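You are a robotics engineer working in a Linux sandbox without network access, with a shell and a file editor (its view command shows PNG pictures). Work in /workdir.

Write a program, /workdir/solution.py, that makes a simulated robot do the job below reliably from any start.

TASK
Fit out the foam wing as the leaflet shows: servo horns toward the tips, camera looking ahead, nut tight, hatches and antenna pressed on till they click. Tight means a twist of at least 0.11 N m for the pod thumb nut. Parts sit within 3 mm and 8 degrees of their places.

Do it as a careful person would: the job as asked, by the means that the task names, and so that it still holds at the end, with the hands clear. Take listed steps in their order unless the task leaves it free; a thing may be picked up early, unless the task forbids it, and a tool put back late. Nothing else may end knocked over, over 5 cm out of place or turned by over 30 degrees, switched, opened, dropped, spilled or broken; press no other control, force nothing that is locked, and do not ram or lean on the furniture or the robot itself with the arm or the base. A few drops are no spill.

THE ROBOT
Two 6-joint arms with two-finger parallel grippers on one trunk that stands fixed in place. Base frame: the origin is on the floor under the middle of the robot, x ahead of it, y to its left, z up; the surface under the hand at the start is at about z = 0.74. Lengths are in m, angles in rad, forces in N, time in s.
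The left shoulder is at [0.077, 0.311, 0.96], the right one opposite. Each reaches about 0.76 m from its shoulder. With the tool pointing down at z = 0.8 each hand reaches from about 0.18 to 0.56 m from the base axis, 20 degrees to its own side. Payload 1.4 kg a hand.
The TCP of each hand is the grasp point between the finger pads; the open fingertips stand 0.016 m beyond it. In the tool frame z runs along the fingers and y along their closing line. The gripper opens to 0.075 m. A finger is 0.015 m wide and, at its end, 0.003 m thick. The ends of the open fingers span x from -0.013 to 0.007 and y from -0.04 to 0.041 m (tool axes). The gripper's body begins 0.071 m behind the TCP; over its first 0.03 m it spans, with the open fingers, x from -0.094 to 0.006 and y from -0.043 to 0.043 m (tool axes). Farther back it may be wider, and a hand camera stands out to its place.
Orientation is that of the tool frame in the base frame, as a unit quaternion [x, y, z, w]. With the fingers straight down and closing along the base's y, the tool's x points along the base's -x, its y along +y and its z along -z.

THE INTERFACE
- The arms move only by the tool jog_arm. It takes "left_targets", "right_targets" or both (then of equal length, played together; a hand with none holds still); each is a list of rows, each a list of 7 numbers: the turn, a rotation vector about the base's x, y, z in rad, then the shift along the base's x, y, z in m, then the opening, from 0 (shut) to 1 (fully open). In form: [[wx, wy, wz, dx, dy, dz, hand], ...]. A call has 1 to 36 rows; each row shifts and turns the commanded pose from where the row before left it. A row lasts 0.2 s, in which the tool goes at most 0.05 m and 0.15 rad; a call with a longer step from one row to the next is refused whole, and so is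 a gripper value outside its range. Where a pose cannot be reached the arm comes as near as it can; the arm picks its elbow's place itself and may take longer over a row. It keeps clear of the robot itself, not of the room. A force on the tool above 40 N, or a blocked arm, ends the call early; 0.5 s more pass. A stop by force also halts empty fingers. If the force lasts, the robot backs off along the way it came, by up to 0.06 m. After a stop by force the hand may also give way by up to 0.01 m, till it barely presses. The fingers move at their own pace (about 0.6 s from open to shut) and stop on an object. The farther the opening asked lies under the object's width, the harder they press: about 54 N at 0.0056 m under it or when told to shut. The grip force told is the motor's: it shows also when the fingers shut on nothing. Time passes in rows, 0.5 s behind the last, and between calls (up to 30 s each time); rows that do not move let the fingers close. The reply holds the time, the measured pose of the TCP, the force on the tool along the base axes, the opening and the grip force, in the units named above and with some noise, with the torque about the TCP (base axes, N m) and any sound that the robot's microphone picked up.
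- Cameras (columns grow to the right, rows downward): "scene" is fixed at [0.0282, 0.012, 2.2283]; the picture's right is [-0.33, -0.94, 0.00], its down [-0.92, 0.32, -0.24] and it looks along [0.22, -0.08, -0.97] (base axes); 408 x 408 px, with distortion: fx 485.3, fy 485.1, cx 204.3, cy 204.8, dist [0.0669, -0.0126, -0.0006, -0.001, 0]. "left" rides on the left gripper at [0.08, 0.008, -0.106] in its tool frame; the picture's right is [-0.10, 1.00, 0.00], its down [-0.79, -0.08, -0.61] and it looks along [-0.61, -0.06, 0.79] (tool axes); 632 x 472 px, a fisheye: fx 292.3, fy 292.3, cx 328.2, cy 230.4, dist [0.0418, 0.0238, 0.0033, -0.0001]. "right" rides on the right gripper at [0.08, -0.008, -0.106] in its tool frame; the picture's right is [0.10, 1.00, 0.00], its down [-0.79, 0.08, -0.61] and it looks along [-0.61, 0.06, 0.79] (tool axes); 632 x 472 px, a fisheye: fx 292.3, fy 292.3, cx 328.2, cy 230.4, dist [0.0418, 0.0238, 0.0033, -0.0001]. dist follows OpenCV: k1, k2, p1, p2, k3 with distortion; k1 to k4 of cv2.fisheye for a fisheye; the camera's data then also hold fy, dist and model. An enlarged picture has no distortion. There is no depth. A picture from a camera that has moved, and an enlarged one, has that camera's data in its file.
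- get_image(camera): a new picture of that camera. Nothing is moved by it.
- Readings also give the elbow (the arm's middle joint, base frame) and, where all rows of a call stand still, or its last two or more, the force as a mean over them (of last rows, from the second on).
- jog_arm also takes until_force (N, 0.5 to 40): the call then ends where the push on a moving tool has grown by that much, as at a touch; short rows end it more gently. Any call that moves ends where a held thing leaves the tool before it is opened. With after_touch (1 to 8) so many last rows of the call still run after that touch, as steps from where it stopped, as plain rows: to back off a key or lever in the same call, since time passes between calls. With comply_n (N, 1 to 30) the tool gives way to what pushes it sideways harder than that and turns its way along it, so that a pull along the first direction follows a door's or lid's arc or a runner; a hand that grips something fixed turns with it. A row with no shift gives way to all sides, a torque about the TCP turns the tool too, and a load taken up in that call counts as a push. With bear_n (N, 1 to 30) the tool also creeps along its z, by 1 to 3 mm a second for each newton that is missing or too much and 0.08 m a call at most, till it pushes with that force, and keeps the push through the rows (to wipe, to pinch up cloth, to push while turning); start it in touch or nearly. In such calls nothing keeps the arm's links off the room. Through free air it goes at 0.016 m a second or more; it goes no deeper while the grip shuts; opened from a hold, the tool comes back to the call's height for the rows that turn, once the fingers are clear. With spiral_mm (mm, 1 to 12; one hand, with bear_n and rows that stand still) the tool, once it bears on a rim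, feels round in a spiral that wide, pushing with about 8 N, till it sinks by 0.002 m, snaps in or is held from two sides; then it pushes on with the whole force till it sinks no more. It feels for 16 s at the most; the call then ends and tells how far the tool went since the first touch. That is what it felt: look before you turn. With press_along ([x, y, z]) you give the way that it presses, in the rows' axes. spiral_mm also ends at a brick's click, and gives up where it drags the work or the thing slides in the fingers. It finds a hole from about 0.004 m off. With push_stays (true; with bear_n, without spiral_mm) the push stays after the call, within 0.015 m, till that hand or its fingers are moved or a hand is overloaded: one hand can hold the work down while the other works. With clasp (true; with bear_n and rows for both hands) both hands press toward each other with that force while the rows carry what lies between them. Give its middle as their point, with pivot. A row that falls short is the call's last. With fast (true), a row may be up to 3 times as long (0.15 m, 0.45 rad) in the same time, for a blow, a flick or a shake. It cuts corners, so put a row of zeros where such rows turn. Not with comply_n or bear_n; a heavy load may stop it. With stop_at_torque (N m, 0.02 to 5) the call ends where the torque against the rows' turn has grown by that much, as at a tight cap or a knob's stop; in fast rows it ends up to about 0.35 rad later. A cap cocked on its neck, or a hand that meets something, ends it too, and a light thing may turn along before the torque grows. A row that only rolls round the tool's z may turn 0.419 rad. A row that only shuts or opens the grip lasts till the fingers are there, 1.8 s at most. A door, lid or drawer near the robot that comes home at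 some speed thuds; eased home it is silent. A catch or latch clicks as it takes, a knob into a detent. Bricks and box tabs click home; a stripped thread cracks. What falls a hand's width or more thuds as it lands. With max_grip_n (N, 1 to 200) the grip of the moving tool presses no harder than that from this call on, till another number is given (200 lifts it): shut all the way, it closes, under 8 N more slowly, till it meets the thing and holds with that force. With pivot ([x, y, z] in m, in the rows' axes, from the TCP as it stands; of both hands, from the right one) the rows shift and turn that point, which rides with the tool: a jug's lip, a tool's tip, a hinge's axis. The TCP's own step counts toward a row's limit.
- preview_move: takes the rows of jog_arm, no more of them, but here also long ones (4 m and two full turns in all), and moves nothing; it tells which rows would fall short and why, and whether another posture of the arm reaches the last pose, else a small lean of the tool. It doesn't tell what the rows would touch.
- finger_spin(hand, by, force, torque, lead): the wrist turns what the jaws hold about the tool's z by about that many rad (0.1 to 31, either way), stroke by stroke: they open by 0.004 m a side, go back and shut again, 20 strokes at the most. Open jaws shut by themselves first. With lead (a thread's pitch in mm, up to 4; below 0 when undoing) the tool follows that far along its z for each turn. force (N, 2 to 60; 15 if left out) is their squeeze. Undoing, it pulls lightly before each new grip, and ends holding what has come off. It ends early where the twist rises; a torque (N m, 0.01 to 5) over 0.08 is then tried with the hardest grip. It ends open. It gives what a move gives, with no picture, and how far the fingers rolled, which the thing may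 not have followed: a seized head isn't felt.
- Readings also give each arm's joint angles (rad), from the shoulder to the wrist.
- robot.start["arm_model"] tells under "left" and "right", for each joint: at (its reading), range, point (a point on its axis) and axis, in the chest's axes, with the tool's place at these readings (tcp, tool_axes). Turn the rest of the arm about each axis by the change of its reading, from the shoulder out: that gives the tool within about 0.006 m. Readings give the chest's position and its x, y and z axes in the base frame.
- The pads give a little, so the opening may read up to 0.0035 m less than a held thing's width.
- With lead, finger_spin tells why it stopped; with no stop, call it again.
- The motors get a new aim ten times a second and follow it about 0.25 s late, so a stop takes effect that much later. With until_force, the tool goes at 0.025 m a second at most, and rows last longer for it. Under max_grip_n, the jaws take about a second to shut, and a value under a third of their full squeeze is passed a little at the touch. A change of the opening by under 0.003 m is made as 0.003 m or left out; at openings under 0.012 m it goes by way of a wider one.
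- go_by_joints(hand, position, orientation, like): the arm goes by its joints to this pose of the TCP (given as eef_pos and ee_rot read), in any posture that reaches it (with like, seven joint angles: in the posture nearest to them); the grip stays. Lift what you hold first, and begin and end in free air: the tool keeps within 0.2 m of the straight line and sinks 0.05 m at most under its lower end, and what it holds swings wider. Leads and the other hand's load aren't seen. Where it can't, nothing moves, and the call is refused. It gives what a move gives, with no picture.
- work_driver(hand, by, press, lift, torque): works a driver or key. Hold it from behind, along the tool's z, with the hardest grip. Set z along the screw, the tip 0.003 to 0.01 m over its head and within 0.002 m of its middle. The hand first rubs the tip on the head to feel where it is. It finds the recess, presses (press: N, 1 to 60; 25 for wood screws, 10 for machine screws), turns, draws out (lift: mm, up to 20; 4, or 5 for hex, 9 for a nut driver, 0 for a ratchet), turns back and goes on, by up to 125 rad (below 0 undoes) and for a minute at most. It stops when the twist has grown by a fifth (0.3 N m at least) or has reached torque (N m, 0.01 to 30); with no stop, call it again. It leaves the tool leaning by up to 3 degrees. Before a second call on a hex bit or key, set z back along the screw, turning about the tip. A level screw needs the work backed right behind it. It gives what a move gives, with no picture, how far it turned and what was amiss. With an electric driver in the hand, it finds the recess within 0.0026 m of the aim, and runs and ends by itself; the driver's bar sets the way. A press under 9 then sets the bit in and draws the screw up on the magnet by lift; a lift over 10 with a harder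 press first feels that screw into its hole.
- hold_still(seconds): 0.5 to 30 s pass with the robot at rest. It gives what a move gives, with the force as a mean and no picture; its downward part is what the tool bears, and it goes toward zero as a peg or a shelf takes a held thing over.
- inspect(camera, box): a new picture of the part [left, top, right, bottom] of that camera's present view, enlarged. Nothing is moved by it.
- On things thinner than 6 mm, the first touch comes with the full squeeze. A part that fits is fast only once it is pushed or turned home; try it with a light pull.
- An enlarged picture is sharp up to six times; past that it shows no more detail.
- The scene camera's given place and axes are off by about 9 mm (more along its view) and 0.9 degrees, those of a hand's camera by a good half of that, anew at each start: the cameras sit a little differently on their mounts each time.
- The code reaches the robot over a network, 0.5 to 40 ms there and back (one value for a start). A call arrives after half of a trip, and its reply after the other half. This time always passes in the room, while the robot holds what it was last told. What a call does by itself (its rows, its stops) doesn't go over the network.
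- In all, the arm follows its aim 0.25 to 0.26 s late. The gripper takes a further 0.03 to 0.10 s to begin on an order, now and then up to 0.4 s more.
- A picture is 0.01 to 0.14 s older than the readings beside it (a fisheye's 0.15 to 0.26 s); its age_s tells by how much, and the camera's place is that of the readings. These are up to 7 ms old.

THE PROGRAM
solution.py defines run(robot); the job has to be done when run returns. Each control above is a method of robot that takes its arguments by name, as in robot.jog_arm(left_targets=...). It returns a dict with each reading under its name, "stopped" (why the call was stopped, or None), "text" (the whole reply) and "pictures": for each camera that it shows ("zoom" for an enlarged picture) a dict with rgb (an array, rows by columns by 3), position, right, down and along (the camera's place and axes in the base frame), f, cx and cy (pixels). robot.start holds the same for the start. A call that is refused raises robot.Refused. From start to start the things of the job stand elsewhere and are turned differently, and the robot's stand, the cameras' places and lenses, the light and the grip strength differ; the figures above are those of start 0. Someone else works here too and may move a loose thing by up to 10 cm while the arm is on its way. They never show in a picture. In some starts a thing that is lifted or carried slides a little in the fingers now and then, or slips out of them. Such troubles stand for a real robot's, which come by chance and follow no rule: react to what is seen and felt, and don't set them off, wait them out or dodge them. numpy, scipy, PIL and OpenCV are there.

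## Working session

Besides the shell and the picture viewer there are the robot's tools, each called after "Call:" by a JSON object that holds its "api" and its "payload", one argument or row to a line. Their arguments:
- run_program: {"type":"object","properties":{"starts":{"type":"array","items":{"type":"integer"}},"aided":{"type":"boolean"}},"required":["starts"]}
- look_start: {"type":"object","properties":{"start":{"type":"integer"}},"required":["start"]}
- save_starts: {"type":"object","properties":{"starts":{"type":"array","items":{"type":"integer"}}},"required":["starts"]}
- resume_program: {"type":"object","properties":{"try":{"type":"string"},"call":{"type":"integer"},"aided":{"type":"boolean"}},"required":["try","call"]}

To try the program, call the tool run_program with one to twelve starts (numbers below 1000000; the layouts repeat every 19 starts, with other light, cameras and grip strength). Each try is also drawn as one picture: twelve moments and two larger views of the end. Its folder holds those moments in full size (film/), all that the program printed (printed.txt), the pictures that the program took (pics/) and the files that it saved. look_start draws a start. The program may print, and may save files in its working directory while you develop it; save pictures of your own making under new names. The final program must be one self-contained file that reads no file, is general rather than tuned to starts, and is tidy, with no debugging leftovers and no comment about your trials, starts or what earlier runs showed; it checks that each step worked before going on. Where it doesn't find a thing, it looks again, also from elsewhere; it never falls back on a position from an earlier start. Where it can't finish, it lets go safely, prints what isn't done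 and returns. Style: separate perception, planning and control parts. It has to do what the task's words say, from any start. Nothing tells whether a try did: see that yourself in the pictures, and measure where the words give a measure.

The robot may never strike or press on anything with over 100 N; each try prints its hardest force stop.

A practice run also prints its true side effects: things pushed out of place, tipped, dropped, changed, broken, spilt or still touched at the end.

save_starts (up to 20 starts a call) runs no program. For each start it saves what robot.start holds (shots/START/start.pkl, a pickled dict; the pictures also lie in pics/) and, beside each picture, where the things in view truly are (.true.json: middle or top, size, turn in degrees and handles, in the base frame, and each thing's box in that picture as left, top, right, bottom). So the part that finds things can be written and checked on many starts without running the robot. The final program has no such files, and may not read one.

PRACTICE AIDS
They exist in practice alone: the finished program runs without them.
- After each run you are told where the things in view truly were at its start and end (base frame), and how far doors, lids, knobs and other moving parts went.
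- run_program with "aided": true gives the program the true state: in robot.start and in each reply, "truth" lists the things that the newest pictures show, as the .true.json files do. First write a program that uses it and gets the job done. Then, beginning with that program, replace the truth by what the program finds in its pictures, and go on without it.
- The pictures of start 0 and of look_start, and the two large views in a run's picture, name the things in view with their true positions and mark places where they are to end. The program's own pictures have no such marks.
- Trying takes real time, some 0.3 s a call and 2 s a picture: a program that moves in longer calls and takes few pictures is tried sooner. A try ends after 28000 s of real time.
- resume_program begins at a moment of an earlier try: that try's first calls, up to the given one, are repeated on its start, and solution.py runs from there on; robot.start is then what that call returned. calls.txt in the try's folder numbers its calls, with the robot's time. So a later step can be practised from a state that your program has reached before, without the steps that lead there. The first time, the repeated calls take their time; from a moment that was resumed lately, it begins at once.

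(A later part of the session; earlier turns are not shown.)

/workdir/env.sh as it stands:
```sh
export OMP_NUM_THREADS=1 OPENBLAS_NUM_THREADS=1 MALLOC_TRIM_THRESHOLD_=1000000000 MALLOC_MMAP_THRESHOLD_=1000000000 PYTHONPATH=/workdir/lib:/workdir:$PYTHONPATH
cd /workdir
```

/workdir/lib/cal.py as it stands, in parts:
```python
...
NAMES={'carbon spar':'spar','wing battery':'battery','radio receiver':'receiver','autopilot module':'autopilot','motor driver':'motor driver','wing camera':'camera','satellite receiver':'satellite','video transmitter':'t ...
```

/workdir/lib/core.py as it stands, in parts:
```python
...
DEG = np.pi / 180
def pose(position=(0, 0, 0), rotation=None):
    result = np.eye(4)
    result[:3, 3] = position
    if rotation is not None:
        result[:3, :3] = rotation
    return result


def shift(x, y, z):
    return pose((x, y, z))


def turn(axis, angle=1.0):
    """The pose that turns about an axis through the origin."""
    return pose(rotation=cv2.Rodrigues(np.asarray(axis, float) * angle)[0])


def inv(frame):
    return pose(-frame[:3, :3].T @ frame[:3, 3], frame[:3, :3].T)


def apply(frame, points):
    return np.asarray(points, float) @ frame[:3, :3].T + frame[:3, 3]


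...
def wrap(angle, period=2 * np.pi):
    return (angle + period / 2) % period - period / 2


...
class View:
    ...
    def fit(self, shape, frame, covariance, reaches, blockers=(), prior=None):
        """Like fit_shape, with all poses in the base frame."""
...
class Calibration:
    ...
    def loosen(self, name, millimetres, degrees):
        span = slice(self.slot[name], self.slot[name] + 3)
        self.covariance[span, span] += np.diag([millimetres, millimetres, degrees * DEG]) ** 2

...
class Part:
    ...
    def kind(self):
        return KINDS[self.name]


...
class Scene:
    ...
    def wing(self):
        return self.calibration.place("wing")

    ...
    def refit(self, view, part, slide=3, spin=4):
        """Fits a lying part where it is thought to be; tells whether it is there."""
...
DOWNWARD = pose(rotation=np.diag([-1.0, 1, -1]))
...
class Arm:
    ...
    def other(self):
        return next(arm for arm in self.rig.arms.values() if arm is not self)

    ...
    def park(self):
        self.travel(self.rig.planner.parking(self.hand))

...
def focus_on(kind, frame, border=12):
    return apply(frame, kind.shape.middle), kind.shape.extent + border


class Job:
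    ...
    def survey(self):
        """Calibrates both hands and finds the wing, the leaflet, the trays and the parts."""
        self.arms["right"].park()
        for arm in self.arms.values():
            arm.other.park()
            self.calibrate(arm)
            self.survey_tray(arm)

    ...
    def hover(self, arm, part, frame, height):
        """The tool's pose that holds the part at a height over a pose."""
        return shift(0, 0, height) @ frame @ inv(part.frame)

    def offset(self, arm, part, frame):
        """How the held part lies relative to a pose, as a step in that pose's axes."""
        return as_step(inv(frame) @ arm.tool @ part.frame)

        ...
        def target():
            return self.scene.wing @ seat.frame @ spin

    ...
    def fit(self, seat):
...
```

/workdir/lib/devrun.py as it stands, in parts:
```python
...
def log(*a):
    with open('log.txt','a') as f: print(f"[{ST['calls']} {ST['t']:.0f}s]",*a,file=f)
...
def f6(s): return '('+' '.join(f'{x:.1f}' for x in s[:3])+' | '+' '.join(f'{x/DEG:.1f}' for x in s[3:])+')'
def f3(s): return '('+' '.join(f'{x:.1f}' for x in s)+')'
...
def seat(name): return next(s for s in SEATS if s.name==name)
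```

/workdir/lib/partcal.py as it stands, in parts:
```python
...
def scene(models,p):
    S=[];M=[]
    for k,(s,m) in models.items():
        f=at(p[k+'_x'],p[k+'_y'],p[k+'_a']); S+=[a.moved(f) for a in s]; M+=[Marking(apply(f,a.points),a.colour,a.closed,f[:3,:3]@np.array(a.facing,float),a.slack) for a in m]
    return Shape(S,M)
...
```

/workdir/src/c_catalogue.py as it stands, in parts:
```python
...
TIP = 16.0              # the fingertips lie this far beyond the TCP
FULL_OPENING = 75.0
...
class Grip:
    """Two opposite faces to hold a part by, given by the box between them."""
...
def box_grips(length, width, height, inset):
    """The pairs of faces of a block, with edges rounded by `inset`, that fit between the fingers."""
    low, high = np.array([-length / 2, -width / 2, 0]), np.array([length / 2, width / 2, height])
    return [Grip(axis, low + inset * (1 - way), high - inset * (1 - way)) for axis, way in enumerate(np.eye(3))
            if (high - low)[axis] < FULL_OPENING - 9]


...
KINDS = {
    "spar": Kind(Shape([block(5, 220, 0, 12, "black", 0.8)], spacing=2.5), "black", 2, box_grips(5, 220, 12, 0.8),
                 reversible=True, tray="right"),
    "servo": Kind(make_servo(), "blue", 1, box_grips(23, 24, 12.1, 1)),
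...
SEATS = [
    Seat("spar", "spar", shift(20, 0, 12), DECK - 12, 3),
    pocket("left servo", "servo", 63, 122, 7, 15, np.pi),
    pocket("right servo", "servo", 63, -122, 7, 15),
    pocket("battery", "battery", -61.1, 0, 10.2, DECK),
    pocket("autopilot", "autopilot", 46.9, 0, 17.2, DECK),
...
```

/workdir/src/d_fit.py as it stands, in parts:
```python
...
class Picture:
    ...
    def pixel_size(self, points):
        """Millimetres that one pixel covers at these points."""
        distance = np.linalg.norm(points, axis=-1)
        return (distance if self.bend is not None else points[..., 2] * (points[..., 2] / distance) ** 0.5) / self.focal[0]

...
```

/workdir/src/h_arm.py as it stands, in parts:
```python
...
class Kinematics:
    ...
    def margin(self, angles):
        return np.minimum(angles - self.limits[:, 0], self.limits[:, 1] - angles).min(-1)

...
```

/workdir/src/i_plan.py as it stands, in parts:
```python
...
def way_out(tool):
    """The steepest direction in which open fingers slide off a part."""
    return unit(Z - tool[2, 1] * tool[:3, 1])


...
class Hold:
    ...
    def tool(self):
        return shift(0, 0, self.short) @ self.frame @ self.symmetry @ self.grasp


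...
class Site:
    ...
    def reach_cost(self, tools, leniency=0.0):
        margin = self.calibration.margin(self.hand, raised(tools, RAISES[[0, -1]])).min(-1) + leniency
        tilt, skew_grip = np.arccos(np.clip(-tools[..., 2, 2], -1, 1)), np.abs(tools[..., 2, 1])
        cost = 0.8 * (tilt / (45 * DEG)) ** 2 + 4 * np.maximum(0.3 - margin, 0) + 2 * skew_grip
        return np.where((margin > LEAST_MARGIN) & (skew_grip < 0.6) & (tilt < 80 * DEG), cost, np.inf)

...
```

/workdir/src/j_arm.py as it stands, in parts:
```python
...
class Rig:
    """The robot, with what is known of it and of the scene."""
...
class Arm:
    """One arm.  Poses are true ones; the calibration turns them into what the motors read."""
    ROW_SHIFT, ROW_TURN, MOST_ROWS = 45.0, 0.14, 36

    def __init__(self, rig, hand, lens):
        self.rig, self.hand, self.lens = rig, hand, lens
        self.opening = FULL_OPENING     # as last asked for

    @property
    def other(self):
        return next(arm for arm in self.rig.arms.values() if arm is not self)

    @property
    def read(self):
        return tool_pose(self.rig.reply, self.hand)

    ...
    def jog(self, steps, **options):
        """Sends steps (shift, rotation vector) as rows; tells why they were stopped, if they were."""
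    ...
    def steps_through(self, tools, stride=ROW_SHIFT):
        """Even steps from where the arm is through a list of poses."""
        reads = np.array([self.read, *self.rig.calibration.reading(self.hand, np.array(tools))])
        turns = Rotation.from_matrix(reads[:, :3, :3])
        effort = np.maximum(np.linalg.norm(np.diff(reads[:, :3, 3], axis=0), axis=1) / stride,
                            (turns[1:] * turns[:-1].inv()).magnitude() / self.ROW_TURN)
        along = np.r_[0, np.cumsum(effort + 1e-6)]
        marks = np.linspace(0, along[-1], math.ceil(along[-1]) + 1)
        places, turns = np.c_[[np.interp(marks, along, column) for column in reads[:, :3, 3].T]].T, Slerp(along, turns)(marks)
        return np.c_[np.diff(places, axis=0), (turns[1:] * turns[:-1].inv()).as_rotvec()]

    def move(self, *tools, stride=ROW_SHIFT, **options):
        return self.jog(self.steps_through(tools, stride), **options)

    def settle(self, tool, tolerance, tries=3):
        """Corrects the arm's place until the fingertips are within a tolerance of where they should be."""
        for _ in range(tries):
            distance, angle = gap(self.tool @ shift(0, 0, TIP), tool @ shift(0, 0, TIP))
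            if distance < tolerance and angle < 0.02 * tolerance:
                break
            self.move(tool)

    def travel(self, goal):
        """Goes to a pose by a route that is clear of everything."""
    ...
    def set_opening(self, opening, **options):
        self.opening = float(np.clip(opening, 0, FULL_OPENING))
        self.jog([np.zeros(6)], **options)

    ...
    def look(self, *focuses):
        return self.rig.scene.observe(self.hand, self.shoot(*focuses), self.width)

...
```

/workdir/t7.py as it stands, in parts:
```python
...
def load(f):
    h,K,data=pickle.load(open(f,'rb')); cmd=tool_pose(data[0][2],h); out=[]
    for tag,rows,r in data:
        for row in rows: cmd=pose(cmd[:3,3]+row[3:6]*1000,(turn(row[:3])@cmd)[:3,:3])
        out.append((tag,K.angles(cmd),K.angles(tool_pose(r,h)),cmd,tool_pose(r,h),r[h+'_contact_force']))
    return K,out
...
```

```bash
cd /workdir; source env.sh
python3 - <<'EOF'
import re
def sub(f,a,b):
    s=open(f).read(); assert s.count(a)==1,(f,a,s.count(a)); open(f,'w').write(s.replace(a,b))
sub('src/d_fit.py',"points[..., 2] * (points[..., 2] / distance) ** 0.5)","np.abs(points[..., 2]) ** 1.5 / distance ** 0.5)")
sub('src/h_arm.py',"""        return np.minimum(angles - self.limits[:, 0], self.limits[:, 1] - angles).min(-1)""",
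"""        \"\"\"How far the joints are from their limits; a straight elbow is shunned most, as it moves in jerks.\"\"\"
        return np.minimum((angles - self.limits[:, 0]) * (1, 1, 0.55, 1, 1, 1), self.limits[:, 1] - angles).min(-1)""")
sub('src/i_plan.py',"4 * np.maximum(0.3 - margin, 0) + 2","40 * np.maximum(0.3 - margin, 0) ** 2 + 2")
sub('src/c_catalogue.py',"""2, box_grips(5, 220, 12, 0.8),
                 reversible""","""2,
                 [Grip(0, (-2.5, -10, 0.8), (2.5, 10, 11.2)), Grip(2, (-1.7, -10, 0), (1.7, 10, 12))], reversible""")
sub('src/j_arm.py',"""    ROW_SHIFT, ROW_TURN, MOST_ROWS = 45.0, 0.14, 36
""","""    ROW_SHIFT, ROW_TURN, MOST_ROWS = 45.0, 0.14, 36
    PLAY = np.array([2.2, 3.2, 3.0, 1.5, 1.5, 2.0]) / 1000      # by this a moving joint trails its command
""")
sub('src/j_arm.py',"""        self.opening = FULL_OPENING     # as last asked for
""","""        self.opening = FULL_OPENING     # as last asked for
        self.trail = np.zeros(6)        # by how much each joint is thought to trail its command now
""")
sub('src/j_arm.py',"""        turns = Rotation.from_matrix(reads[:, :3, :3])
        effort""","""        kinematics, before = self.rig.calibration.kinematics[self.hand], self.trail
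        angles = kinematics.angles(reads)
        for number, change in enumerate(np.diff(angles, axis=0), 1):
            self.trail = np.clip(self.trail + 4 * change, -self.PLAY, self.PLAY)
            reads[number] = kinematics.tool(angles[number] + self.trail - before) @ inv(kinematics.tool(angles[number])) @ reads[number]
        turns = Rotation.from_matrix(reads[:, :3, :3])
        effort""")
EOF
cat >> lib/devrun.py <<'EOF'
def true_rel(kind,near=None):
    T=ST.get('truth')
    if not T: return ''
    w=next((t for t in T if t['name']=='foam wing'),None) or ST.get('wing_truth')
    if not w: return 'no wing'
    ST['wing_truth']=w; W=shift(w['centre'][0]*1000,w['centre'][1]*1000,740)@turn(Z,(w['yaw']+90)*DEG)
    c=[t for t in T if NAMES.get(t['name'])==kind]
    if not c: return 'not in truth'
    t=min(c,key=lambda t:np.linalg.norm(apply(inv(W),np.array(t['centre'])*1000)-(near if near is not None else 0)))
    return 'TRUE %s yaw %.0f tilt %.0f z %s wing %s'%(f3(apply(inv(W),np.array(t['centre'])*1000)),wrap(t['yaw']-w['yaw'],360),t['tilt'],[round(z*1000-740) for z in t['foot_top_z']],[round(w['centre'][0]*1000),round(w['centre'][1]*1000),w['yaw']])
EOF
grep -n "NAMES" lib/*.py | head -3
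cat > solution.py <<'EOF'
import sys; sys.path[:0]=['/workdir/lib','/workdir']
import os; os.environ['OMP_NUM_THREADS']=os.environ['OPENBLAS_NUM_THREADS']='1'
from devrun import *
def insert(self,part,seat,hold,spin):
    arm=self.arms[hold.hand]; target=lambda:self.scene.wing@seat.frame@spin
    off=lambda:self.offset(arm,part,target()); look=lambda:arm.look(focus_on(part.kind,arm.tool@part.frame))
    arm.travel(self.hover(arm,part,target(),seat.rim+25)); look()
    arm.move(self.hover(arm,part,target(),seat.rim+5),stride=10); look()
    for attempt in range(3):
        for _ in range(4):
            if np.linalg.norm(off()[:2])<0.9: break
            arm.move(self.hover(arm,part,target(),seat.rim+3))
        h=abs(off()[2])-seat.rim
        if ST['method']=='A':
            arm.jog([np.zeros(6)],bear_n=5,spiral_mm=3,press_along=[0,0,-1]); sunk=10
        else:
            n=24; k=np.arange(n+1); r=np.minimum(k/6,1)*np.minimum((n-k)/3,1)*2.2; sunk=h+7
            P=np.c_[r*np.cos(k*1.1),r*np.sin(k*1.1),-np.interp(k,[0,3,n],[0,h-1,sunk]),np.zeros((n+1,3))]
            arm.jog(np.diff(P,axis=0))
        self.rig.calibration.loosen('wing',1,0.3); look(); log('RESULT',seat.name,ST['method'],attempt,'rim',seat.rim,f6(off()),true_rel(part.name,seat.frame[:3,3]))
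        if abs(off()[2])<seat.rim-2.5: break
        arm.jog([[0,0,sunk/2+1.5,0,0,0]]*2)
    arm.set_opening(hold.opening); part.bearer,part.frame,part.seat='wing',seat.frame@spin,seat
    self.rig.calibration.loosen('wing',2,0.6); arm.move(shift(*40*way_out(arm.tool))@arm.tool,stride=15)
    view=arm.look(focus_on(part.kind,target())); self.scene.refit(view,part); log('RELEASED',true_rel(part.name,seat.frame[:3,3]))
    top=apply(target(),part.kind.shape.middle*(1,1,0)+((0,5,12) if part.name=='servo' else (0,0,part.kind.shape.high[2]*(spin[2,2]>0))))
    arm.opening=0; tool=shift(*top)@pose(rotation=arm.tool[:3,:3])@shift(0,0,-TIP)
    arm.move(shift(0,0,15)@tool,shift(0,0,5)@tool,stride=6); arm.settle(shift(0,0,4)@tool,1.5)
    arm.jog([np.zeros(6)]*8,bear_n=10,press_along=[0,0,-1]); log('tip z',apply(inv(self.scene.wing)@arm.tool,(0,0,TIP))[2])
    self.rig.calibration.loosen('wing',2,0.6); arm.move(shift(0,0,60)@arm.tool,stride=20)
    view=arm.look(focus_on(part.kind,target())); self.scene.refit(view,part); log('PRESSED',true_rel(part.name,seat.frame[:3,3]))
Job.insert=insert
@guarded
def run(robot):
    ST['method']='A' if os.getcwd()[-1] in '04' else 'B'
    job=Job(Rig(robot)); job.survey()
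    for s in SEATS[:9]:
        try: job.fit(s)
        except Trouble as e:
            log('TROUBLE',e)
            for arm in job.arms.values():
                if job.scene.load(arm.hand): return
                if arm.tool[2,3]<800: arm.set_opening(arm.opening or 40); arm.move(shift(0,0,60)@arm.tool)
EOF
python3 build.py
```

```text
lib/cal.py:93:NAMES={'carbon spar':'spar','wing battery':'battery','radio receiver':'receiver','autopilot module':'autopilot','motor driver':'motor driver','wing camera':'camera','satellite receiver':'satellite','video transmitter':'transmitter','servo':'servo','wing fin':'fin','motor pod':'pod','nose hatch':'nose hatch','tail hatch':'tail hatch','pod thumb nut':'nut'}
lib/devrun.py:81:    c=[t for t in T if NAMES.get(t['name'])==kind]
lib/truthscene.py:27:        k=NAMES.get(t['name'])
```

Call:
{"api": "run_program", "payload": {
  "starts": [0,1,4,5],
  "aided": true
}}

```text
start 0: the program ran to its end; ended at 332 s after 154 calls; force stops 1, the hardest at 40 N; side effects: none; picture: runs/015_start0/film.png
truly, at the start (base frame, m): foam wing middle [0.391, -0.112, 0.758], turned -89.0 degrees; carbon spar middle [0.407, -0.394, 0.75], turned -2.0 degrees; wing battery middle [0.314, 0.284, 0.756], turned -93.0 degrees; radio receiver middle [0.283, 0.213, 0.751], turned 99.0 degrees; autopilot module middle [0.394, 0.28, 0.752], turned -93.0 degrees; motor driver middle [0.335, 0.223, 0.751], turned -93.0 degrees; wing camera middle [0.449, 0.215, 0.757], turned -93.0 degrees; satellite receiver middle [0.391, 0.218, 0.752], turned -93.0 degrees; video transmitter middle [0.452, 0.277, 0.755], turned -93.0 degrees; servo middle [0.293, 0.171, 0.756], turned -93.0 degrees; servo middle [0.349,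 0.168, 0.756], turned -93.0 degrees; wing fin middle [0.424, 0.167, 0.783], turned -93.0 degrees; wing fin middle [0.505, 0.162, 0.783], turned -93.0 degrees; motor pod middle [0.505, 0.244, 0.759], turned -93.0 degrees; nose hatch middle [0.335, -0.452, 0.753], turned -92.0 degrees; tail hatch middle [0.462, -0.457, 0.752], turned -92.0 degrees
truly, at the end (base frame, m): foam wing middle [0.375, -0.113, 0.758], turned -90.0 degrees; carbon spar middle [0.407, -0.394, 0.75], turned -2.0 degrees; wing battery middle [0.314, 0.283, 0.756], turned -93.0 degrees; radio receiver middle [0.367, -0.113, 0.766], turned 91.0 degrees; autopilot module middle [0.394, 0.28, 0.752], turned -93.0 degrees; motor driver middle [0.335, 0.223, 0.751], turned -93.0 degrees; wing camera middle [0.449, 0.216, 0.757], turned -93.0 degrees; satellite receiver middle [0.409, 0.194, 0.752], turned -95.0 degrees; video transmitter middle [0.362, -0.184, 0.764], turned -90.0 degrees; servo middle [0.435, 0.009, 0.758], turned 90.0 degrees; servo middle [0.351, 0.172, 0.756], turned -93.0 degrees; wing fin middle [0.424, 0.167, 0.783], turned -93.0 degrees; wing fin middle [0.506, 0.162, 0.783], turned -93.0 degrees; motor pod middle [0.505, 0.245, 0.759], turned -93.0 degrees; nose hatch middle [0.335, -0.452, 0.753], turned -92.0 degrees; tail hatch middle [0.462, -0.457, 0.752], turned -92.0 degrees

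start 1: the program ran to its end; ended at 513 s after 362 calls; force stops 0; side effects: none; picture: runs/015_start1/film.png
truly, at the start (base frame, m): foam wing middle [0.381, -0.07, 0.758], turned -89.0 degrees; carbon spar middle [0.389, -0.355, 0.75], turned -3.0 degrees; wing battery middle [0.304, 0.315, 0.756], turned -88.0 degrees; radio receiver middle [0.287, 0.255, 0.751], turned -88.0 degrees; autopilot module middle [0.384, 0.319, 0.752], turned -88.0 degrees; motor driver middle [0.331, 0.256, 0.751], turned -88.0 degrees; wing camera middle [0.431, 0.266, 0.757], turned -174.0 degrees; satellite receiver middle [0.387, 0.257, 0.752], turned -88.0 degrees; video transmitter middle [0.442, 0.321, 0.755], turned -88.0 degrees; servo middle [0.293, 0.201, 0.756], turned -88.0 degrees; servo middle [0.349, 0.203, 0.756], turned -88.0 degrees; wing fin middle [0.424, 0.208, 0.783], turned -88.0 degrees; wing fin middle [0.506, 0.212, 0.783], turned -88.0 degrees; motor pod middle [0.498, 0.293, 0.759], turned -88.0 degrees; nose hatch middle [0.38, -0.42, 0.753], turned 83.0 degrees; tail hatch middle [0.489, -0.462, 0.752], turned -18.0 degrees
truly, at the end (base frame, m): foam wing middle [0.379, -0.068, 0.758], turned -89.0 degrees; carbon spar middle [0.389, -0.355, 0.75], turned -3.0 degrees; wing battery middle [0.316, -0.069, 0.764], turned -89.0 degrees; radio receiver middle [0.37, -0.068, 0.766], turned -89.0 degrees; autopilot module middle [0.424, -0.067, 0.767], turned -89.0 degrees; motor driver middle [0.452, -0.067, 0.766], turned -89.0 degrees; wing camera middle [0.431, 0.266, 0.757], turned -174.0 degrees; satellite receiver middle [0.365, 0.004, 0.762], turned 91.0 degrees; video transmitter middle [0.369, -0.139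, 0.768], turned -90.0 degrees; servo middle [0.442, -0.188, 0.758], turned -89.0 degrees; servo middle [0.438, 0.055, 0.758], turned 91.0 degrees; wing fin middle [0.424, 0.208, 0.783], turned -88.0 degrees; wing fin middle [0.506, 0.212, 0.783], turned -88.0 degrees; motor pod middle [0.498, 0.293, 0.759], turned -88.0 degrees; nose hatch middle [0.38, -0.42, 0.753], turned 83.0 degrees; tail hatch middle [0.489, -0.462, 0.752], turned -18.0 degrees

start 4: the program ran to its end; ended at 532 s after 274 calls; force stops 0; side effects: none; picture: runs/015_start4/film.png
truly, at the start (base frame, m): foam wing middle [0.413, -0.072, 0.758], turned -88.0 degrees; carbon spar middle [0.417, -0.386, 0.75], turned -3.0 degrees; wing battery middle [0.306, 0.32, 0.756], turned -90.0 degrees; radio receiver middle [0.287, 0.274, 0.751], turned -71.0 degrees; autopilot module middle [0.329, 0.265, 0.752], turned -76.0 degrees; motor driver middle [0.214, 0.228, 0.747], turned 89.0 degrees; wing camera middle [0.444, 0.258, 0.757], turned -90.0 degrees; satellite receiver middle [0.386, 0.258, 0.752], turned -90.0 degrees; video transmitter middle [0.444, 0.32, 0.755], turned -90.0 degrees; servo middle [0.279, 0.198, 0.756], turned -179.0 degrees; servo middle [0.346, 0.206, 0.756], turned -90.0 degrees; wing fin middle [0.421, 0.208, 0.783], turned -90.0 degrees; wing fin middle [0.503, 0.208, 0.783], turned -90.0 degrees; motor pod middle [0.498, 0.29, 0.759], turned -90.0 degrees; nose hatch middle [0.328, -0.469, 0.753], turned 157.0 degrees; tail hatch middle [0.458, -0.45, 0.752], turned 76.0 degrees
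truly, at the end (base frame, m): foam wing middle [0.399, -0.09, 0.758], turned -90.0 degrees; carbon spar middle [0.417, -0.386, 0.75], turned -3.0 degrees; wing battery middle [0.337, -0.09, 0.764], turned -90.0 degrees; radio receiver middle [0.39, -0.09, 0.766], turned -90.0 degrees; autopilot module middle [0.328, 0.259, 0.752], turned -75.0 degrees; motor driver middle [0.472, -0.09, 0.766], turned 90.0 degrees; wing camera middle [0.444, 0.258, 0.757], turned -90.0 degrees; satellite receiver middle [0.386, -0.018, 0.766], turned 88.0 degrees; video transmitter middle [0.444, 0.32, 0.755], turned -90.0 degrees; servo middle [0.271, -0.424, 0.76], turned -12.0 degrees; servo middle [0.46, -0.212, 0.758], turned -90.0 degrees; wing fin middle [0.421, 0.208, 0.783], turned -90.0 degrees; wing fin middle [0.503, 0.208, 0.783], turned -90.0 degrees; motor pod middle [0.498, 0.29, 0.759], turned -90.0 degrees; nose hatch middle [0.329, -0.47, 0.753], turned 159.0 degrees; tail hatch middle [0.458, -0.45, 0.752], turned 76.0 degrees

start 5: the program ran to its end; ended at 474 s after 326 calls; force stops 0; side effects: none; picture: runs/015_start5/film.png
truly, at the start (base frame, m): foam wing middle [0.418, -0.121, 0.758], turned -92.0 degrees; carbon spar middle [0.41, -0.392, 0.75], turned 0.0 degrees; wing battery middle [0.321, 0.281, 0.756], turned 79.0 degrees; radio receiver middle [0.291, 0.188, 0.751], turned 20.0 degrees; autopilot module middle [0.386, 0.27, 0.752], turned -90.0 degrees; motor driver middle [0.33, 0.21, 0.751], turned -90.0 degrees; wing camera middle [0.444, 0.208, 0.757], turned -90.0 degrees; satellite receiver middle [0.386, 0.208, 0.752], turned -90.0 degrees; video transmitter middle [0.347, 0.147, 0.755], turned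 -89.0 degrees; servo middle [0.279, 0.15, 0.756], turned -1.0 degrees; servo middle [0.236, 0.323, 0.752], turned -125.0 degrees; wing fin middle [0.421, 0.158, 0.783], turned -90.0 degrees; wing fin middle [0.503, 0.158, 0.783], turned -90.0 degrees; motor pod middle [0.498, 0.24, 0.759], turned -90.0 degrees; nose hatch middle [0.34, -0.452, 0.753], turned -90.0 degrees; tail hatch middle [0.468, -0.453, 0.752], turned -90.0 degrees
truly, at the end (base frame, m): foam wing middle [0.426, -0.116, 0.758], turned -93.0 degrees; carbon spar middle [0.41, -0.392, 0.75], turned 0.0 degrees; wing battery middle [0.363, -0.113, 0.764], turned 87.0 degrees; radio receiver middle [0.417, -0.115, 0.77], turned -93.0 degrees; autopilot module middle [0.47, -0.118, 0.767], turned -93.0 degrees; motor driver middle [0.499, -0.119, 0.766], turned -93.0 degrees; satellite receiver middle [0.416, -0.043, 0.762], turned 88.0 degrees; video transmitter middle [0.41, -0.187, 0.764], turned -93.0 degrees; servo middle [0.491, 0.004, 0.762], turned 87.0 degrees; servo middle [0.48, -0.241, 0.762], turned -93.0 degrees; wing fin middle [0.503, 0.158, 0.783], turned -90.0 degrees; motor pod middle [0.498, 0.24, 0.759], turned -90.0 degrees; nose hatch middle [0.34, -0.452, 0.753], turned -90.0 degrees; tail hatch middle [0.468, -0.453, 0.752], turned -90.0 degrees; pod thumb nut middle [0.381, -0.538, 0.75], turned -145.0 degrees; stubby antenna middle [0.254, -0.541, 0.753], turned -99.0 degrees
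```

```bash
cd /workdir; for s in 0 1; do echo "--- $s"; grep -E "RESULT|RELEASED|PRESSED|TROUBLE|tip z|Error" runs/015_start$s/log.txt | sed 's/ wing \[.*//' | cut -c1-150; done; grep -h spiral runs/015_start0/log.txt | cut -c1-420 | head -4
```

```text
--- 0
[16 36s] TROUBLE there is no way to bring the spar to its place
[33 89s] RESULT left servo A 0 rim 8 (-1.5 -0.1 0.7 | -0.1 1.0 0.7) TRUE (61.1 122.0 21.0) yaw -179 tilt 1 z [8, 34]
[37 92s] RELEASED TRUE (60.1 122.0 18.0) yaw -180 tilt 0 z [6, 31]
[41 99s] tip z 14.602650858127992
[44 100s] PRESSED TRUE (61.1 122.0 18.0) yaw -180 tilt 0 z [6, 31]
[44 100s] TROUBLE there is no way to bring the servo to its place
[52 125s] TROUBLE the fingers did not close on the battery
[53 131s] TROUBLE the left arm did not arrive: stopped in row 16 (left hand): the force on the tool passed its limit at 40 N (the readings are from af
[75 169s] RESULT radio receiver A 0 rim 8.0 (1.7 1.3 4.1 | 17.7 -2.4 0.1) TRUE (-9.0 0.2 26.0) yaw -180 tilt 7 z [17, 35]
[79 173s] RELEASED TRUE (-9.0 1.2 26.0) yaw -180 tilt 0 z [19, 34]
[84 180s] tip z 29.315323980131474
[87 182s] PRESSED TRUE (-9.0 1.2 26.0) yaw -180 tilt 0 z [19, 34]
[91 194s] TROUBLE the motor driver is not where it was
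[124 268s] RESULT video transmitter A 0 rim 7 (0.2 0.3 7.5 | 4.1 -1.0 0.8) TRUE (-13.3 -72.8 30.0) yaw 2 tilt 7 z [16, 43]
[132 290s] RESULT video transmitter A 1 rim 7 (0.3 0.1 7.9 | 2.7 -2.5 0.0) TRUE (-12.5 -72.6 28.0) yaw 1 tilt 6 z [15, 41]
[140 312s] RESULT video transmitter A 2 rim 7 (0.3 -0.1 7.0 | 1.1 -3.5 -0.8) TRUE (-13.5 -72.6 28.0) yaw 0 tilt 5 z [15, 41]
[145 316s] RELEASED TRUE (-12.0 -72.0 24.0) yaw 1 tilt 0 z [13, 35]
[147 322s] tip z 24.40199678768542
[150 323s] PRESSED TRUE (-13.0 -71.0 24.0) yaw 0 tilt 0 z [13, 35]
[154 331s] TROUBLE the satellite is not where it was
--- 1
[16 39s] TROUBLE there is no way to bring the spar to its place
[38 80s] RESULT left servo B 0 rim 8 (-3.2 0.8 7.6 | 0.4 0.5 0.1) TRUE (65.1 119.9 29.0) yaw -180 tilt 1 z [16, 42]
[46 90s] RESULT left servo B 1 rim 8 (-2.8 1.5 7.4 | 0.4 0.3 0.1) TRUE (64.1 118.9 28.0) yaw -180 tilt 1 z [15, 41]
[51 98s] RESULT left servo B 2 rim 8 (-1.9 2.9 7.8 | 0.4 0.6 -0.5) TRUE (63.1 117.9 29.0) yaw 179 tilt 1 z [16, 41]
[56 103s] RELEASED TRUE (63.2 124.9 23.0) yaw -177 tilt 23 z [6, 40]
[59 109s] tip z 13.6352230919715
[62 111s] PRESSED TRUE (62.1 121.9 18.0) yaw -180 tilt 0 z [6, 31]
[98 166s] RESULT right servo B 0 rim 8 (0.2 0.7 0.5 | -0.2 -0.3 0.5) TRUE (60.9 -122.1 22.0) yaw 0 tilt 1 z [9, 35]
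[102 169s] RELEASED TRUE (60.9 -122.1 18.0) yaw 0 tilt 0 z [6, 31]
[105 176s] tip z 14.169878387167357
[108 177s] PRESSED TRUE (60.9 -122.1 18.0) yaw -1 tilt 0 z [6, 31]
[127 205s] RESULT battery B 0 rim 15.0 (0.5 0.2 8.9 | -0.3 0.3 -0.2) TRUE (-63.0 0.1 34.0) yaw 0 tilt 1 z [21, 46]
[131 208s] RELEASED TRUE (-63.0 0.1 24.0) yaw 0 tilt 0 z [12, 36]
[136 216s] tip z 31.655113551383593
[139 218s] PRESSED TRUE (-63.0 0.1 24.0) yaw 0 tilt 0 z [12, 36]
[156 244s] RESULT autopilot B 0 rim 8.0 (2.2 -2.0 7.6 | -0.4 -0.8 0.3) TRUE (46.9 -3.8 34.0) yaw 0 tilt 1 z [25, 42]
[164 255s] RESULT autopilot B 1 rim 8.0 (3.0 -1.5 7.3 | -0.6 -0.3 0.3) TRUE (47.0 -2.8 35.0) yaw 0 tilt 1 z [26, 43]
[172 266s] RESULT autopilot B 2 rim 8.0 (2.5 -3.5 7.8 | -0.5 -0.6 0.5) TRUE (47.9 -3.8 33.0) yaw 0 tilt 1 z [25, 42]
[177 270s] RELEASED TRUE (46.0 -0.8 31.0) yaw -1 tilt 20 z [19, 42]
[181 277s] tip z 30.22857527994841
[184 278s] PRESSED TRUE (45.0 -0.8 27.0) yaw 0 tilt 0 z [19, 35]
[206 305s] RESULT radio receiver B 0 rim 8.0 (1.9 -3.6 7.0 | -0.1 -0.3 0.2) TRUE (-8.1 -3.9 33.0) yaw 0 tilt 0 z [26, 41]
[210 313s] RESULT radio receiver B 1 rim 8.0 (2.4 -2.9 7.3 | -0.0 -0.4 0.4) TRUE (-7.1 -3.9 34.0) yaw 0 tilt 0 z [26, 41]
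[218 323s] RESULT radio receiver B 2 rim 8.0 (1.0 -1.4 7.0 | -11.7 -0.2 -0.1) TRUE (-8.0 0.1 28.0) yaw -1 tilt 0 z [21, 36]
[223 328s] RELEASED TRUE (-8.0 0.1 26.0) yaw -1 tilt 0 z [19, 34]
[227 334s] tip z 29.363648947893086
[230 336s] PRESSED TRUE (-8.0 0.1 26.0) yaw -1 tilt 0 z [19, 34]
[250 362s] RESULT motor driver B 0 rim 8.0 (5.8 -0.4 7.1 | -0.5 -0.7 0.3) TRUE (78.0 -1.4 34.0) yaw -1 tilt 1 z [26, 42]
[257 372s] RESULT motor driver B 1 rim 8.0 (2.2 -0.9 6.4 | -0.3 -0.4 0.3) TRUE (75.0 -1.3 34.0) yaw 0 tilt 0 z [26, 42]
[265 383s] RESULT motor driver B 2 rim 8.0 (1.5 1.0 5.8 | -0.2 -0.4 0.1) TRUE (74.0 0.7 33.0) yaw 0 tilt 0 z [26, 41]
[270 387s] RELEASED TRUE (73.0 1.7 30.0) yaw 2 tilt 15 z [19, 42]
[275 395s] tip z 33.82526317209435
[278 397s] PRESSED TRUE (73.0 1.7 30.0) yaw 1 tilt 14 z [19, 42]
[298 425s] RESULT video transmitter B 0 rim 7 (2.9 -0.0 5.9 | -0.4 -0.2 0.3) TRUE (-10.3 -72.8 34.0) yaw 0 tilt 1 z [23, 45]
[306 436s] RESULT video transmitter B 1 rim 7 (1.5 -1.8 5.3 | -0.6 -0.5 0.2) TRUE (-12.3 -74.8 33.0) yaw 0 tilt 1 z [22, 44]
[311 445s] RESULT video transmitter B 2 rim 7 (1.5 -3.2 5.5 | -0.5 -0.1 -0.2) TRUE (-12.3 -75.8 32.0) yaw 0 tilt 1 z [21, 44]
[316 449s] RELEASED TRUE (-11.2 -70.8 28.0) yaw -1 tilt 22 z [13, 44]
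[318 455s] tip z 30.278792228520313
[321 456s] PRESSED TRUE (-11.2 -70.8 28.0) yaw 0 tilt 22 z [13, 44]
[342 490s] RESULT satellite receiver B 0 rim 7 (-3.6 2.7 6.3 | 0.7 0.9 0.3) TRUE (-9.8 69.2 32.0) yaw -180 tilt 1 z [23, 41]
[350 501s] RESULT satellite receiver B 1 rim 7 (-1.2 1.7 -0.3 | 2.3 0.4 0.2) TRUE (-12.7 72.2 26.0) yaw -180 tilt 1 z [18, 35]
[354 504s] RELEASED TRUE (-12.7 72.2 22.0) yaw -180 tilt 0 z [13, 30]
[359 511s] tip z 25.6630142265709
[362 512s] PRESSED TRUE (-12.7 72.2 22.0) yaw -180 tilt 0 z [13, 30]
[31 89s] L 1r (0.0 0.0 0.0) -> (456.2 13.5 768.1) F (-1.1 1.7 6.0) w21.8 rel (-1.9 -0.1 -1.5 | -0.3 1.2 0.7) {'bear_n': 5, 'spiral_mm': 3, 'press_along': [0, 0, -1]} the left tool went since the first touch: [0.0006, 0.0002, -0.0012]
[73 169s] L 1r (0.0 0.0 0.0) -> (386.7 -106.9 782.0) F (0.7 -1.7 6.2) w12.8 rel (1.8 -0.7 4.2 | -7.4 -2.7 -0.7) {'bear_n': 5, 'spiral_mm': 3, 'press_along': [0, 0, -1]} the left tool went since the first touch: [0.0, 0.0, -0.0013] stops so far: 1, the hardest at 40 N
[122 268s] R 1r (0.0 0.0 0.0) -> (375.3 -198.2 774.0) F (0.1 0.2 4.7) w26.9 rel (1.3 -0.3 3.6 | 3.4 -1.4 1.1) {'bear_n': 5, 'spiral_mm': 3, 'press_along': [0, 0, -1]} the right tool went since the first touch: [0.0007, 0.0, -0.0034] stops so far: 1, the hardest at 40 N
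[130 290s] R 1r (0.0 0.0 0.0) -> (374.2 -196.8 777.1) F (0.1 -3.3 6.0) w26.9 rel (0.8 1.4 6.5 | 1.9 -2.5 0.6) {'bear_n': 5, 'spiral_mm': 3, 'press_along': [0, 0, -1]} the right tool went since the first touch: [0.001, 0.0007, -0.0033] stops so far: 1, the hardest at 40 N
```

```bash
cd /workdir; grep -h -B4 -A1 spiral runs/015_start4/log.txt | sed -E 's/-> \([^)]*\)//; s/\{.*\}//; s/the (left|right) tool went since the first touch/went/; s/^\[([0-9]+) ([0-9]+)s\]/\1 \2/' | cut -c1-260 | head -64; grep -E "RESULT|RELEASED|PRESSED|TROUBLE|Error" runs/015_start4/log.txt | sed 's/ wing \[.*//' | cut -c1-150
```

```text
31 70 look R wing (-1.4 1.6 -0.6 | 0.6 0.4 0.5) load 0.77 (-0.9 0.1 -0.4 | 0.4 0.7 -1.2)
32 72 R 3r (2.6 0.5 -21.5)  F (1.1 1.7 -1.4) w22.7 rel (-1.3 -0.8 14.8 | -0.1 -0.0 0.1)  
34 72 look R wing (-0.0 0.2 -0.3 | -0.0 0.0 0.0) load 0.80 (-0.0 0.1 0.0 | 0.1 0.1 -0.1)
35 74 R 1r (-1.0 0.3 -0.3)  F (1.7 1.1 -0.4) w22.7 rel (0.3 -0.7 10.0 | 0.0 0.0 -0.0)  
36 92 R 1r (0.0 0.0 0.0)  F (0.6 0.3 5.7) w22.7 rel (-3.2 -4.1 0.7 | -2.6 5.9 0.2)  went: [0.0014, 0.0008, -0.006]
38 92 look R wing (-1.1 -2.8 4.1 | 0.1 0.7 0.2) load 0.62 (-0.1 0.0 0.1 | 0.2 0.2 0.1)
--
83 164 R 1r (-3.3 -0.8 -4.4)  F (-1.9 0.7 -0.3) w22.7 rel (-1.1 0.9 10.0 | -0.1 0.3 0.3)  
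84 165 R 1r (2.4 -2.5 3.6)  F (-1.9 -0.5 0.5) w22.7 rel (-0.6 -1.1 9.4 | -0.3 0.1 -0.2)  
85 166 R 1r (1.5 2.3 2.9)  F (2.3 -0.2 -0.2) w22.7 rel (2.7 0.3 13.2 | -0.1 -0.2 -0.1)  
86 166 R 1r (-3.7 -1.0 -3.5)  F (1.6 -0.5 0.8) w22.7 rel (-1.3 -0.1 8.9 | 0.2 0.1 -0.1)  
87 186 R 1r (0.0 0.0 0.0)  F (0.7 -1.0 5.8) w22.7 rel (0.8 1.5 -1.9 | -0.1 -1.0 -0.2)  went: [-0.0001, -0.0001, -0.0015]
89 186 look R wing (-0.1 -1.2 2.4 | -0.1 1.0 -0.3) load 0.65 (-0.2 0.0 0.3 | -0.1 -0.2 -0.0)
--
116 220 L 1r (-3.7 -1.6 -6.2)  F (0.7 0.4 -0.9) w33.3 rel (-0.8 1.5 15.0 | -0.1 0.4 -0.1)  
117 221 L 1r (1.7 -2.3 4.4)  F (1.0 -1.3 -0.5) w33.3 rel (0.3 -1.0 17.6 | 0.1 -0.0 -0.2)  
118 222 L 1r (1.0 2.1 1.9)  F (0.0 -1.0 -0.5) w33.3 rel (0.1 1.9 15.5 | -0.0 0.2 0.3)  
119 222 L 1r (-1.3 -2.9 1.7)  F (-0.6 0.9 -1.2) w33.3 rel (0.8 -1.7 21.0 | -0.2 -0.1 -0.2)  
120 242 L 1r (0.0 0.0 0.0)  F (-0.3 0.0 4.6) w33.3 rel (0.7 -3.8 1.7 | -2.1 -2.0 -1.0)  went: [0.0003, -0.0002, -0.0006]
122 242 look L wing (-0.4 3.2 3.5 | -0.1 0.2 0.4) load 0.74 (-6.4 -0.1 1.7 | -0.3 5.3 0.6)
--
153 283 L 1r (-1.8 -3.7 -0.4)  F (-2.4 2.1 0.3) w12.6 rel (1.3 -1.2 12.2 | 0.0 -0.4 0.2)  
154 284 L 1r (-0.9 3.8 -2.7)  F (0.2 -1.1 -0.5) w12.6 rel (0.6 1.3 10.4 | 0.1 0.0 -0.3)  
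155 285 L 1r (-0.9 -3.7 3.8)  F (0.6 -0.7 -1.1) w12.6 rel (-1.3 -0.5 9.7 | -0.1 0.1 0.1)  
156 286 L 1r (3.7 1.3 2.0)  F (1.4 -1.4 -0.5) w12.6 rel (0.5 -0.3 12.0 | 0.2 -0.1 0.0)  
157 304 L 1r (0.0 0.0 0.0)  F (0.3 0.2 6.1) w12.6 rel (3.2 -3.6 4.3 | -4.6 -3.9 0.3)  went: [-0.0004, 0.0, -0.0029]
159 304 look L wing (-1.5 -1.7 4.2 | -0.0 0.1 -0.3) load 0.82 (0.7 0.1 -1.1 | 0.1 -2.7 -0.2)
--
161 307 L 1r (-1.6 0.2 -0.2)  F (1.5 -2.0 4.1) w12.6 rel (-6.5 4.3 7.1 | 1.1 0.6 0.1)  
162 308 L 1r (8.2 -3.3 3.7)  F (-1.2 1.9 1.1) w12.6 rel (-4.8 5.8 6.6 | 1.5 1.5 -0.0)  
163 309 L 1r (2.2 -6.0 5.4)  F (0.2 -0.1 1.7) w12.6 rel (-5.5 4.3 6.8 | 0.8 1.1 0.3)  
164 310 L 1r (7.5 -4.5 5.5)  F (-1.3 1.3 0.7) w12.6 rel (-2.9 3.7 8.0 | 0.8 0.6 -0.1)  
165 329 L 1r (0.0 0.0 0.0)  F (0.3 0.0 7.1) w12.6 rel (-3.3 0.6 4.6 | -1.9 -2.0 0.2)  went: [0.0001, -0.0002, -0.0009]
167 329 look L wing (2.1 -0.3 -0.9 | 0.2 0.0 0.4) load 0.51 (-0.3 0.0 0.1 | -0.1 0.7 -0.1)
--
204 385 R 3r (-0.1 4.9 -19.8)  F (0.0 -0.1 -0.4) w14.0 rel (0.7 1.9 13.4 | 0.0 -0.1 0.4)  
206 385 look R wing (0.4 -0.7 0.1 | 0.0 -0.0 -0.0) load 0.88 (-0.1 -0.1 0.2 | -0.2 -0.1 -0.1)
207 387 R 1r (0.6 -2.3 0.7)  F (-0.1 1.1 0.3) w14.0 rel (-1.2 -1.0 9.9 | -0.0 0.2 0.1)  
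208 388 R 1r (0.6 2.0 -0.4)  F (-1.2 -0.6 0.1) w14.0 rel (0.1 0.4 10.8 | 0.1 0.1 0.1)  
209 406 R 1r (0.0 0.0 0.0)  F (-0.9 0.3 3.3) w14.0 rel (4.6 0.7 3.5 | -0.0 -0.4 -0.3)  went: [0.0014, 0.0006, -0.003]
211 406 look R wing (-2.2 1.9 4.8 | -0.2 0.2 0.4) load 0.85 (-0.1 0.1 0.2 | -0.1 0.0 -0.1)
--
213 409 R 1r (-1.0 -3.9 2.3)  F (1.7 1.9 0.9) w14.0 rel (1.3 1.9 11.2 | 0.7 -0.3 -0.0)  
214 410 R 1r (-2.1 -0.2 -1.5)  F (1.0 0.7 1.0) w14.0 rel (1.2 0.1 10.9 | -0.1 -0.1 0.0)  
215 410 R 1r (-1.5 0.3 1.4)  F (0.7 -0.4 1.4) w14.0 rel (0.8 0.5 10.8 | 0.3 -0.4 0.2)  
216 411 R 1r (-0.4 -0.7 -1.1)  F (0.4 -0.5 0.7) w14.0 rel (-1.3 -0.9 8.9 | -0.3 0.4 -0.2)  
217 430 R 1r (0.0 0.0 0.0)  F (0.2 0.3 4.6) w14.0 rel (0.1 -0.8 2.0 | -0.2 -2.1 0.1)  went: [-0.0003, 0.0, -0.001]
219 430 look R wing (0.6 0.1 -1.2 | 0.3 -0.2 0.0) load 0.85 (-3.0 0.1 0.3 | -0.2 4.8 0.1)
--
247 472 look L wing (-1.0 7.2 -5.4 | 0.5 0.6 0.0) load 0.48 (-4.7 -0.0 1.7 | -1.0 25.6 0.2)
248 475 L 4r (4.9 -4.8 -16.3)  F (0.8 -0.7 0.4) w22.7 rel (0.6 0.4 11.2 | 0.4 -0.1 -0.0)  
250 475 look L wing (-0.5 -0.3 0.3 | 0.3 -0.2 -0.1) load 0.43 (-3.8 -1.5 12.5 | -0.0 16.9 0.7)
251 477 L 3r (2.1 9.2 2.6)  F (-2.6 0.8 0.8) w22.7 rel (0.1 0.4 9.8 | 0.1 0.1 0.0)  
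252 496 L 1r (0.0 0.0 0.0)  F (1.3 -0.3 4.5) w22.7 rel (5.3 -3.7 -7.2 | -5.3 -5.7 -0.7)  went: [0.0005, -0.0007, -0.0042]
254 496 look L NO WING (0.4 -1.0 0.7 | -0.3 0.0 0.0) load 0.25 (0.0 0.0 -0.0 | 0.0 0.0 0.0)
--
256 499 L 1r (2.8 -4.4 16.3)  F (-1.7 1.1 1.1) w22.7 rel (-14.3 10.8 -3.4 | 3.0 3.5 0.7)  
257 499 L 1r (15.5 -9.6 14.6)  F (0.2 0.2 0.6) w22.7 rel (-1.5 4.3 6.6 | 0.8 0.6 0.6)  
258 500 L 1r (0.1 -5.4 3.0)  F (0.7 0.0 -0.3) w22.7 rel (-1.4 -1.1 9.6 | -0.0 -0.0 -0.0)  
259 501 L 1r (1.3 3.4 -2.1)  F (-0.1 -0.2 -0.6) w22.7 rel (-0.7 0.7 9.2 | -0.1 -0.1 -0.3)  
260 519 L 1r (0.0 0.0 0.0)  F (0.3 -0.1 5.0) w22.7 rel (3.7 -1.7 -6.5 | -4.8 -5.4 -2.7)  went: [0.0008, -0.0007, -0.0039]
262 519 look L wing (1.7 -1.8 3.6 | 0.5 0.8 -0.8) load 0.24 (0.0 0.0 -0.0 | 0.0 0.0 0.0)
[20 40s] TROUBLE there is no way to bring the spar to its place
[38 92s] RESULT left servo A 0 rim 8 (-1.8 -1.3 4.8 | -2.5 4.9 0.2) TRUE (63.1 121.9 23.0) yaw -180 tilt 7 z [8, 37]
[42 96s] RELEASED TRUE (60.5 122.0 21.0) yaw -179 tilt 21 z [6, 37]
[48 103s] PRESSED TRUE (59.0 124.0 57.0) yaw -179 tilt 21 z [41, 73]
[89 186s] RESULT right servo A 0 rim 8 (0.6 0.4 0.3 | -0.1 -0.3 -0.5) TRUE (59.9 -122.1 20.0) yaw -1 tilt 2 z [7, 33]
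[93 190s] RELEASED TRUE (60.9 -122.1 18.0) yaw 0 tilt 0 z [6, 31]
[101 199s] PRESSED TRUE (60.9 -122.1 18.0) yaw 0 tilt 0 z [6, 31]
[122 242s] RESULT battery A 0 rim 15.0 (4.3 -0.5 4.9 | -1.8 3.4 -1.2) TRUE (-63.0 0.0 26.0) yaw 0 tilt 3 z [12, 40]
[126 246s] RELEASED TRUE (-64.0 -0.1 24.0) yaw 0 tilt 0 z [12, 36]
[133 254s] PRESSED TRUE (-64.0 -0.1 24.0) yaw 0 tilt 0 z [12, 36]
[136 260s] TROUBLE the autopilot is not where it was
[159 304s] RESULT radio receiver A 0 rim 8.0 (1.6 -5.1 9.3 | -7.3 -3.6 0.1) TRUE (-4.9 -5.1 31.0) yaw 1 tilt 4 z [22, 39]
[167 329s] RESULT radio receiver A 1 rim 8.0 (-1.2 0.4 3.8 | -1.0 -2.0 0.8) TRUE (-9.0 -1.2 26.0) yaw 1 tilt 5 z [17, 35]
[171 332s] RELEASED TRUE (-10.0 0.0 26.0) yaw 0 tilt 0 z [19, 34]
[178 340s] PRESSED TRUE (-9.0 0.0 26.0) yaw 0 tilt 0 z [19, 34]
[211 406s] RESULT motor driver A 0 rim 8.0 (2.1 2.6 8.1 | -0.3 -0.1 0.2) TRUE (75.0 3.3 30.0) yaw -179 tilt 90 z [22, 38]
[219 430s] RESULT motor driver A 1 rim 8.0 (0.7 0.5 0.5 | -4.7 -2.1 -0.1) TRUE (73.0 -0.7 25.0) yaw -179 tilt 92 z [17, 33]
[223 433s] RELEASED TRUE (73.0 -0.7 26.0) yaw -179 tilt 90 z [19, 34]
[230 441s] PRESSED TRUE (73.0 -0.7 26.0) yaw -180 tilt 90 z [19, 34]
[234 454s] TROUBLE the transmitter is not where it was
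[254 496s] RESULT satellite receiver A 0 rim 7 (-5.7 4.8 -6.4 | 5.6 5.7 -0.7) TRUE (-6.3 76.9 33.0) yaw 174 tilt 48 z [17, 49]
[262 519s] RESULT satellite receiver A 1 rim 7 (-4.8 3.2 -3.1 | 4.3 4.5 -3.5) TRUE (-8.3 73.9 33.0) yaw 172 tilt 48 z [18, 49]
[266 523s] RELEASED TRUE (-16.0 74.0 30.0) yaw 167 tilt 42 z [12, 48]
[274 532s] PRESSED TRUE (-13.0 72.0 26.0) yaw 178 tilt 32 z [12, 40]
```

```bash
cd /workdir; source env.sh; cp solution.py exp1.py
cat > solution.py <<'EOF'
import sys; sys.path[:0]=['/workdir/lib','/workdir']
import os; os.environ['OMP_NUM_THREADS']=os.environ['OPENBLAS_NUM_THREADS']='1'
from devrun import *
@guarded
def run(robot):
    rig=Rig(robot); rng=np.random.default_rng(int(robot.start['left_eef_pos'][0]*1e4)); data=[]
    h='left'; arm=rig.arms[h]; arm.other.park(); orig=rig.call
    def call(c,**k):
        r=orig(c,**k); data.append((tag,np.array(k.get(h+'_targets',[[0]*7])),{x:y for x,y in r.items() if x not in('text','pictures','truth')})); return r
    rig.call=call; tag='start'; data.append((tag,np.zeros((1,7)),{x:y for x,y in robot.start.items() if x not in('text','pictures','truth')}))
    tag='go'; arm.move(shift(460,290,880)@DOWNWARD); arm.jog([[0,0,-5,0,0,0]]*3); arm.jog([np.zeros(6)])
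    tag='tiny'
    for k in range(8): arm.jog([[0.01,0,0,0,0,0]])
    for tag,ax in (('x',0),('y',1)):
        for k in range(14): arm.jog([np.eye(6)[ax]*0.5*(1 if k<7 else -1)])
    for k in range(5):
        tag='up'; arm.jog([[0,0,6,0,0,0]]*3)
        tag='down'; arm.jog([[0,0,-4,0,0,0]]*2)
        tag='slow'; arm.jog([[0,0,-0.5,0,0,0]]*10)
        tag='fast'; arm.jog([[0,0,-5,0,0,0]])
    for k in range(5):
        tag='up'; arm.jog([[0,0,8,0,0,0]]*3)
        tag='down'; arm.jog([[0,0,-4,0,0,0]]*2)
        tag='until'; arm.jog([[0,0,-5,0,0,0]],until_force=6)
        tag='comply'; arm.jog([[0,0,-5,0,0,0]],comply_n=3)
    tag='go'; arm.move(shift(460,290,930)@DOWNWARD); arm.jog([[0,0,-5,0,0,0]]*3)
    tag='bear'; arm.jog([np.zeros(6)],bear_n=1)
    pickle.dump((h,rig.calibration.kinematics[h],data),open('data.pkl','wb'))
EOF
cat > t8.py <<'EOF'
from t7 import *
import sys,glob,itertools
np.set_printoptions(precision=1,suppress=True,linewidth=250)
for f in sorted(glob.glob(f'runs/{sys.argv[1]}_start*/data.pkl')):
    K,D=load(f); print(f); by={}
    for k in range(1,len(D)): by.setdefault(D[k][0],[]).append(apply(D[k][4],(0,0,16))-apply(D[k-1][4],(0,0,16)))
    for t,v in by.items():
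        if t not in('go','up'): print(' ',t,' | '.join(' '.join('%.1f'%x for x in c) for c in np.array(v).T))
EOF
```

```text
(no output)
```

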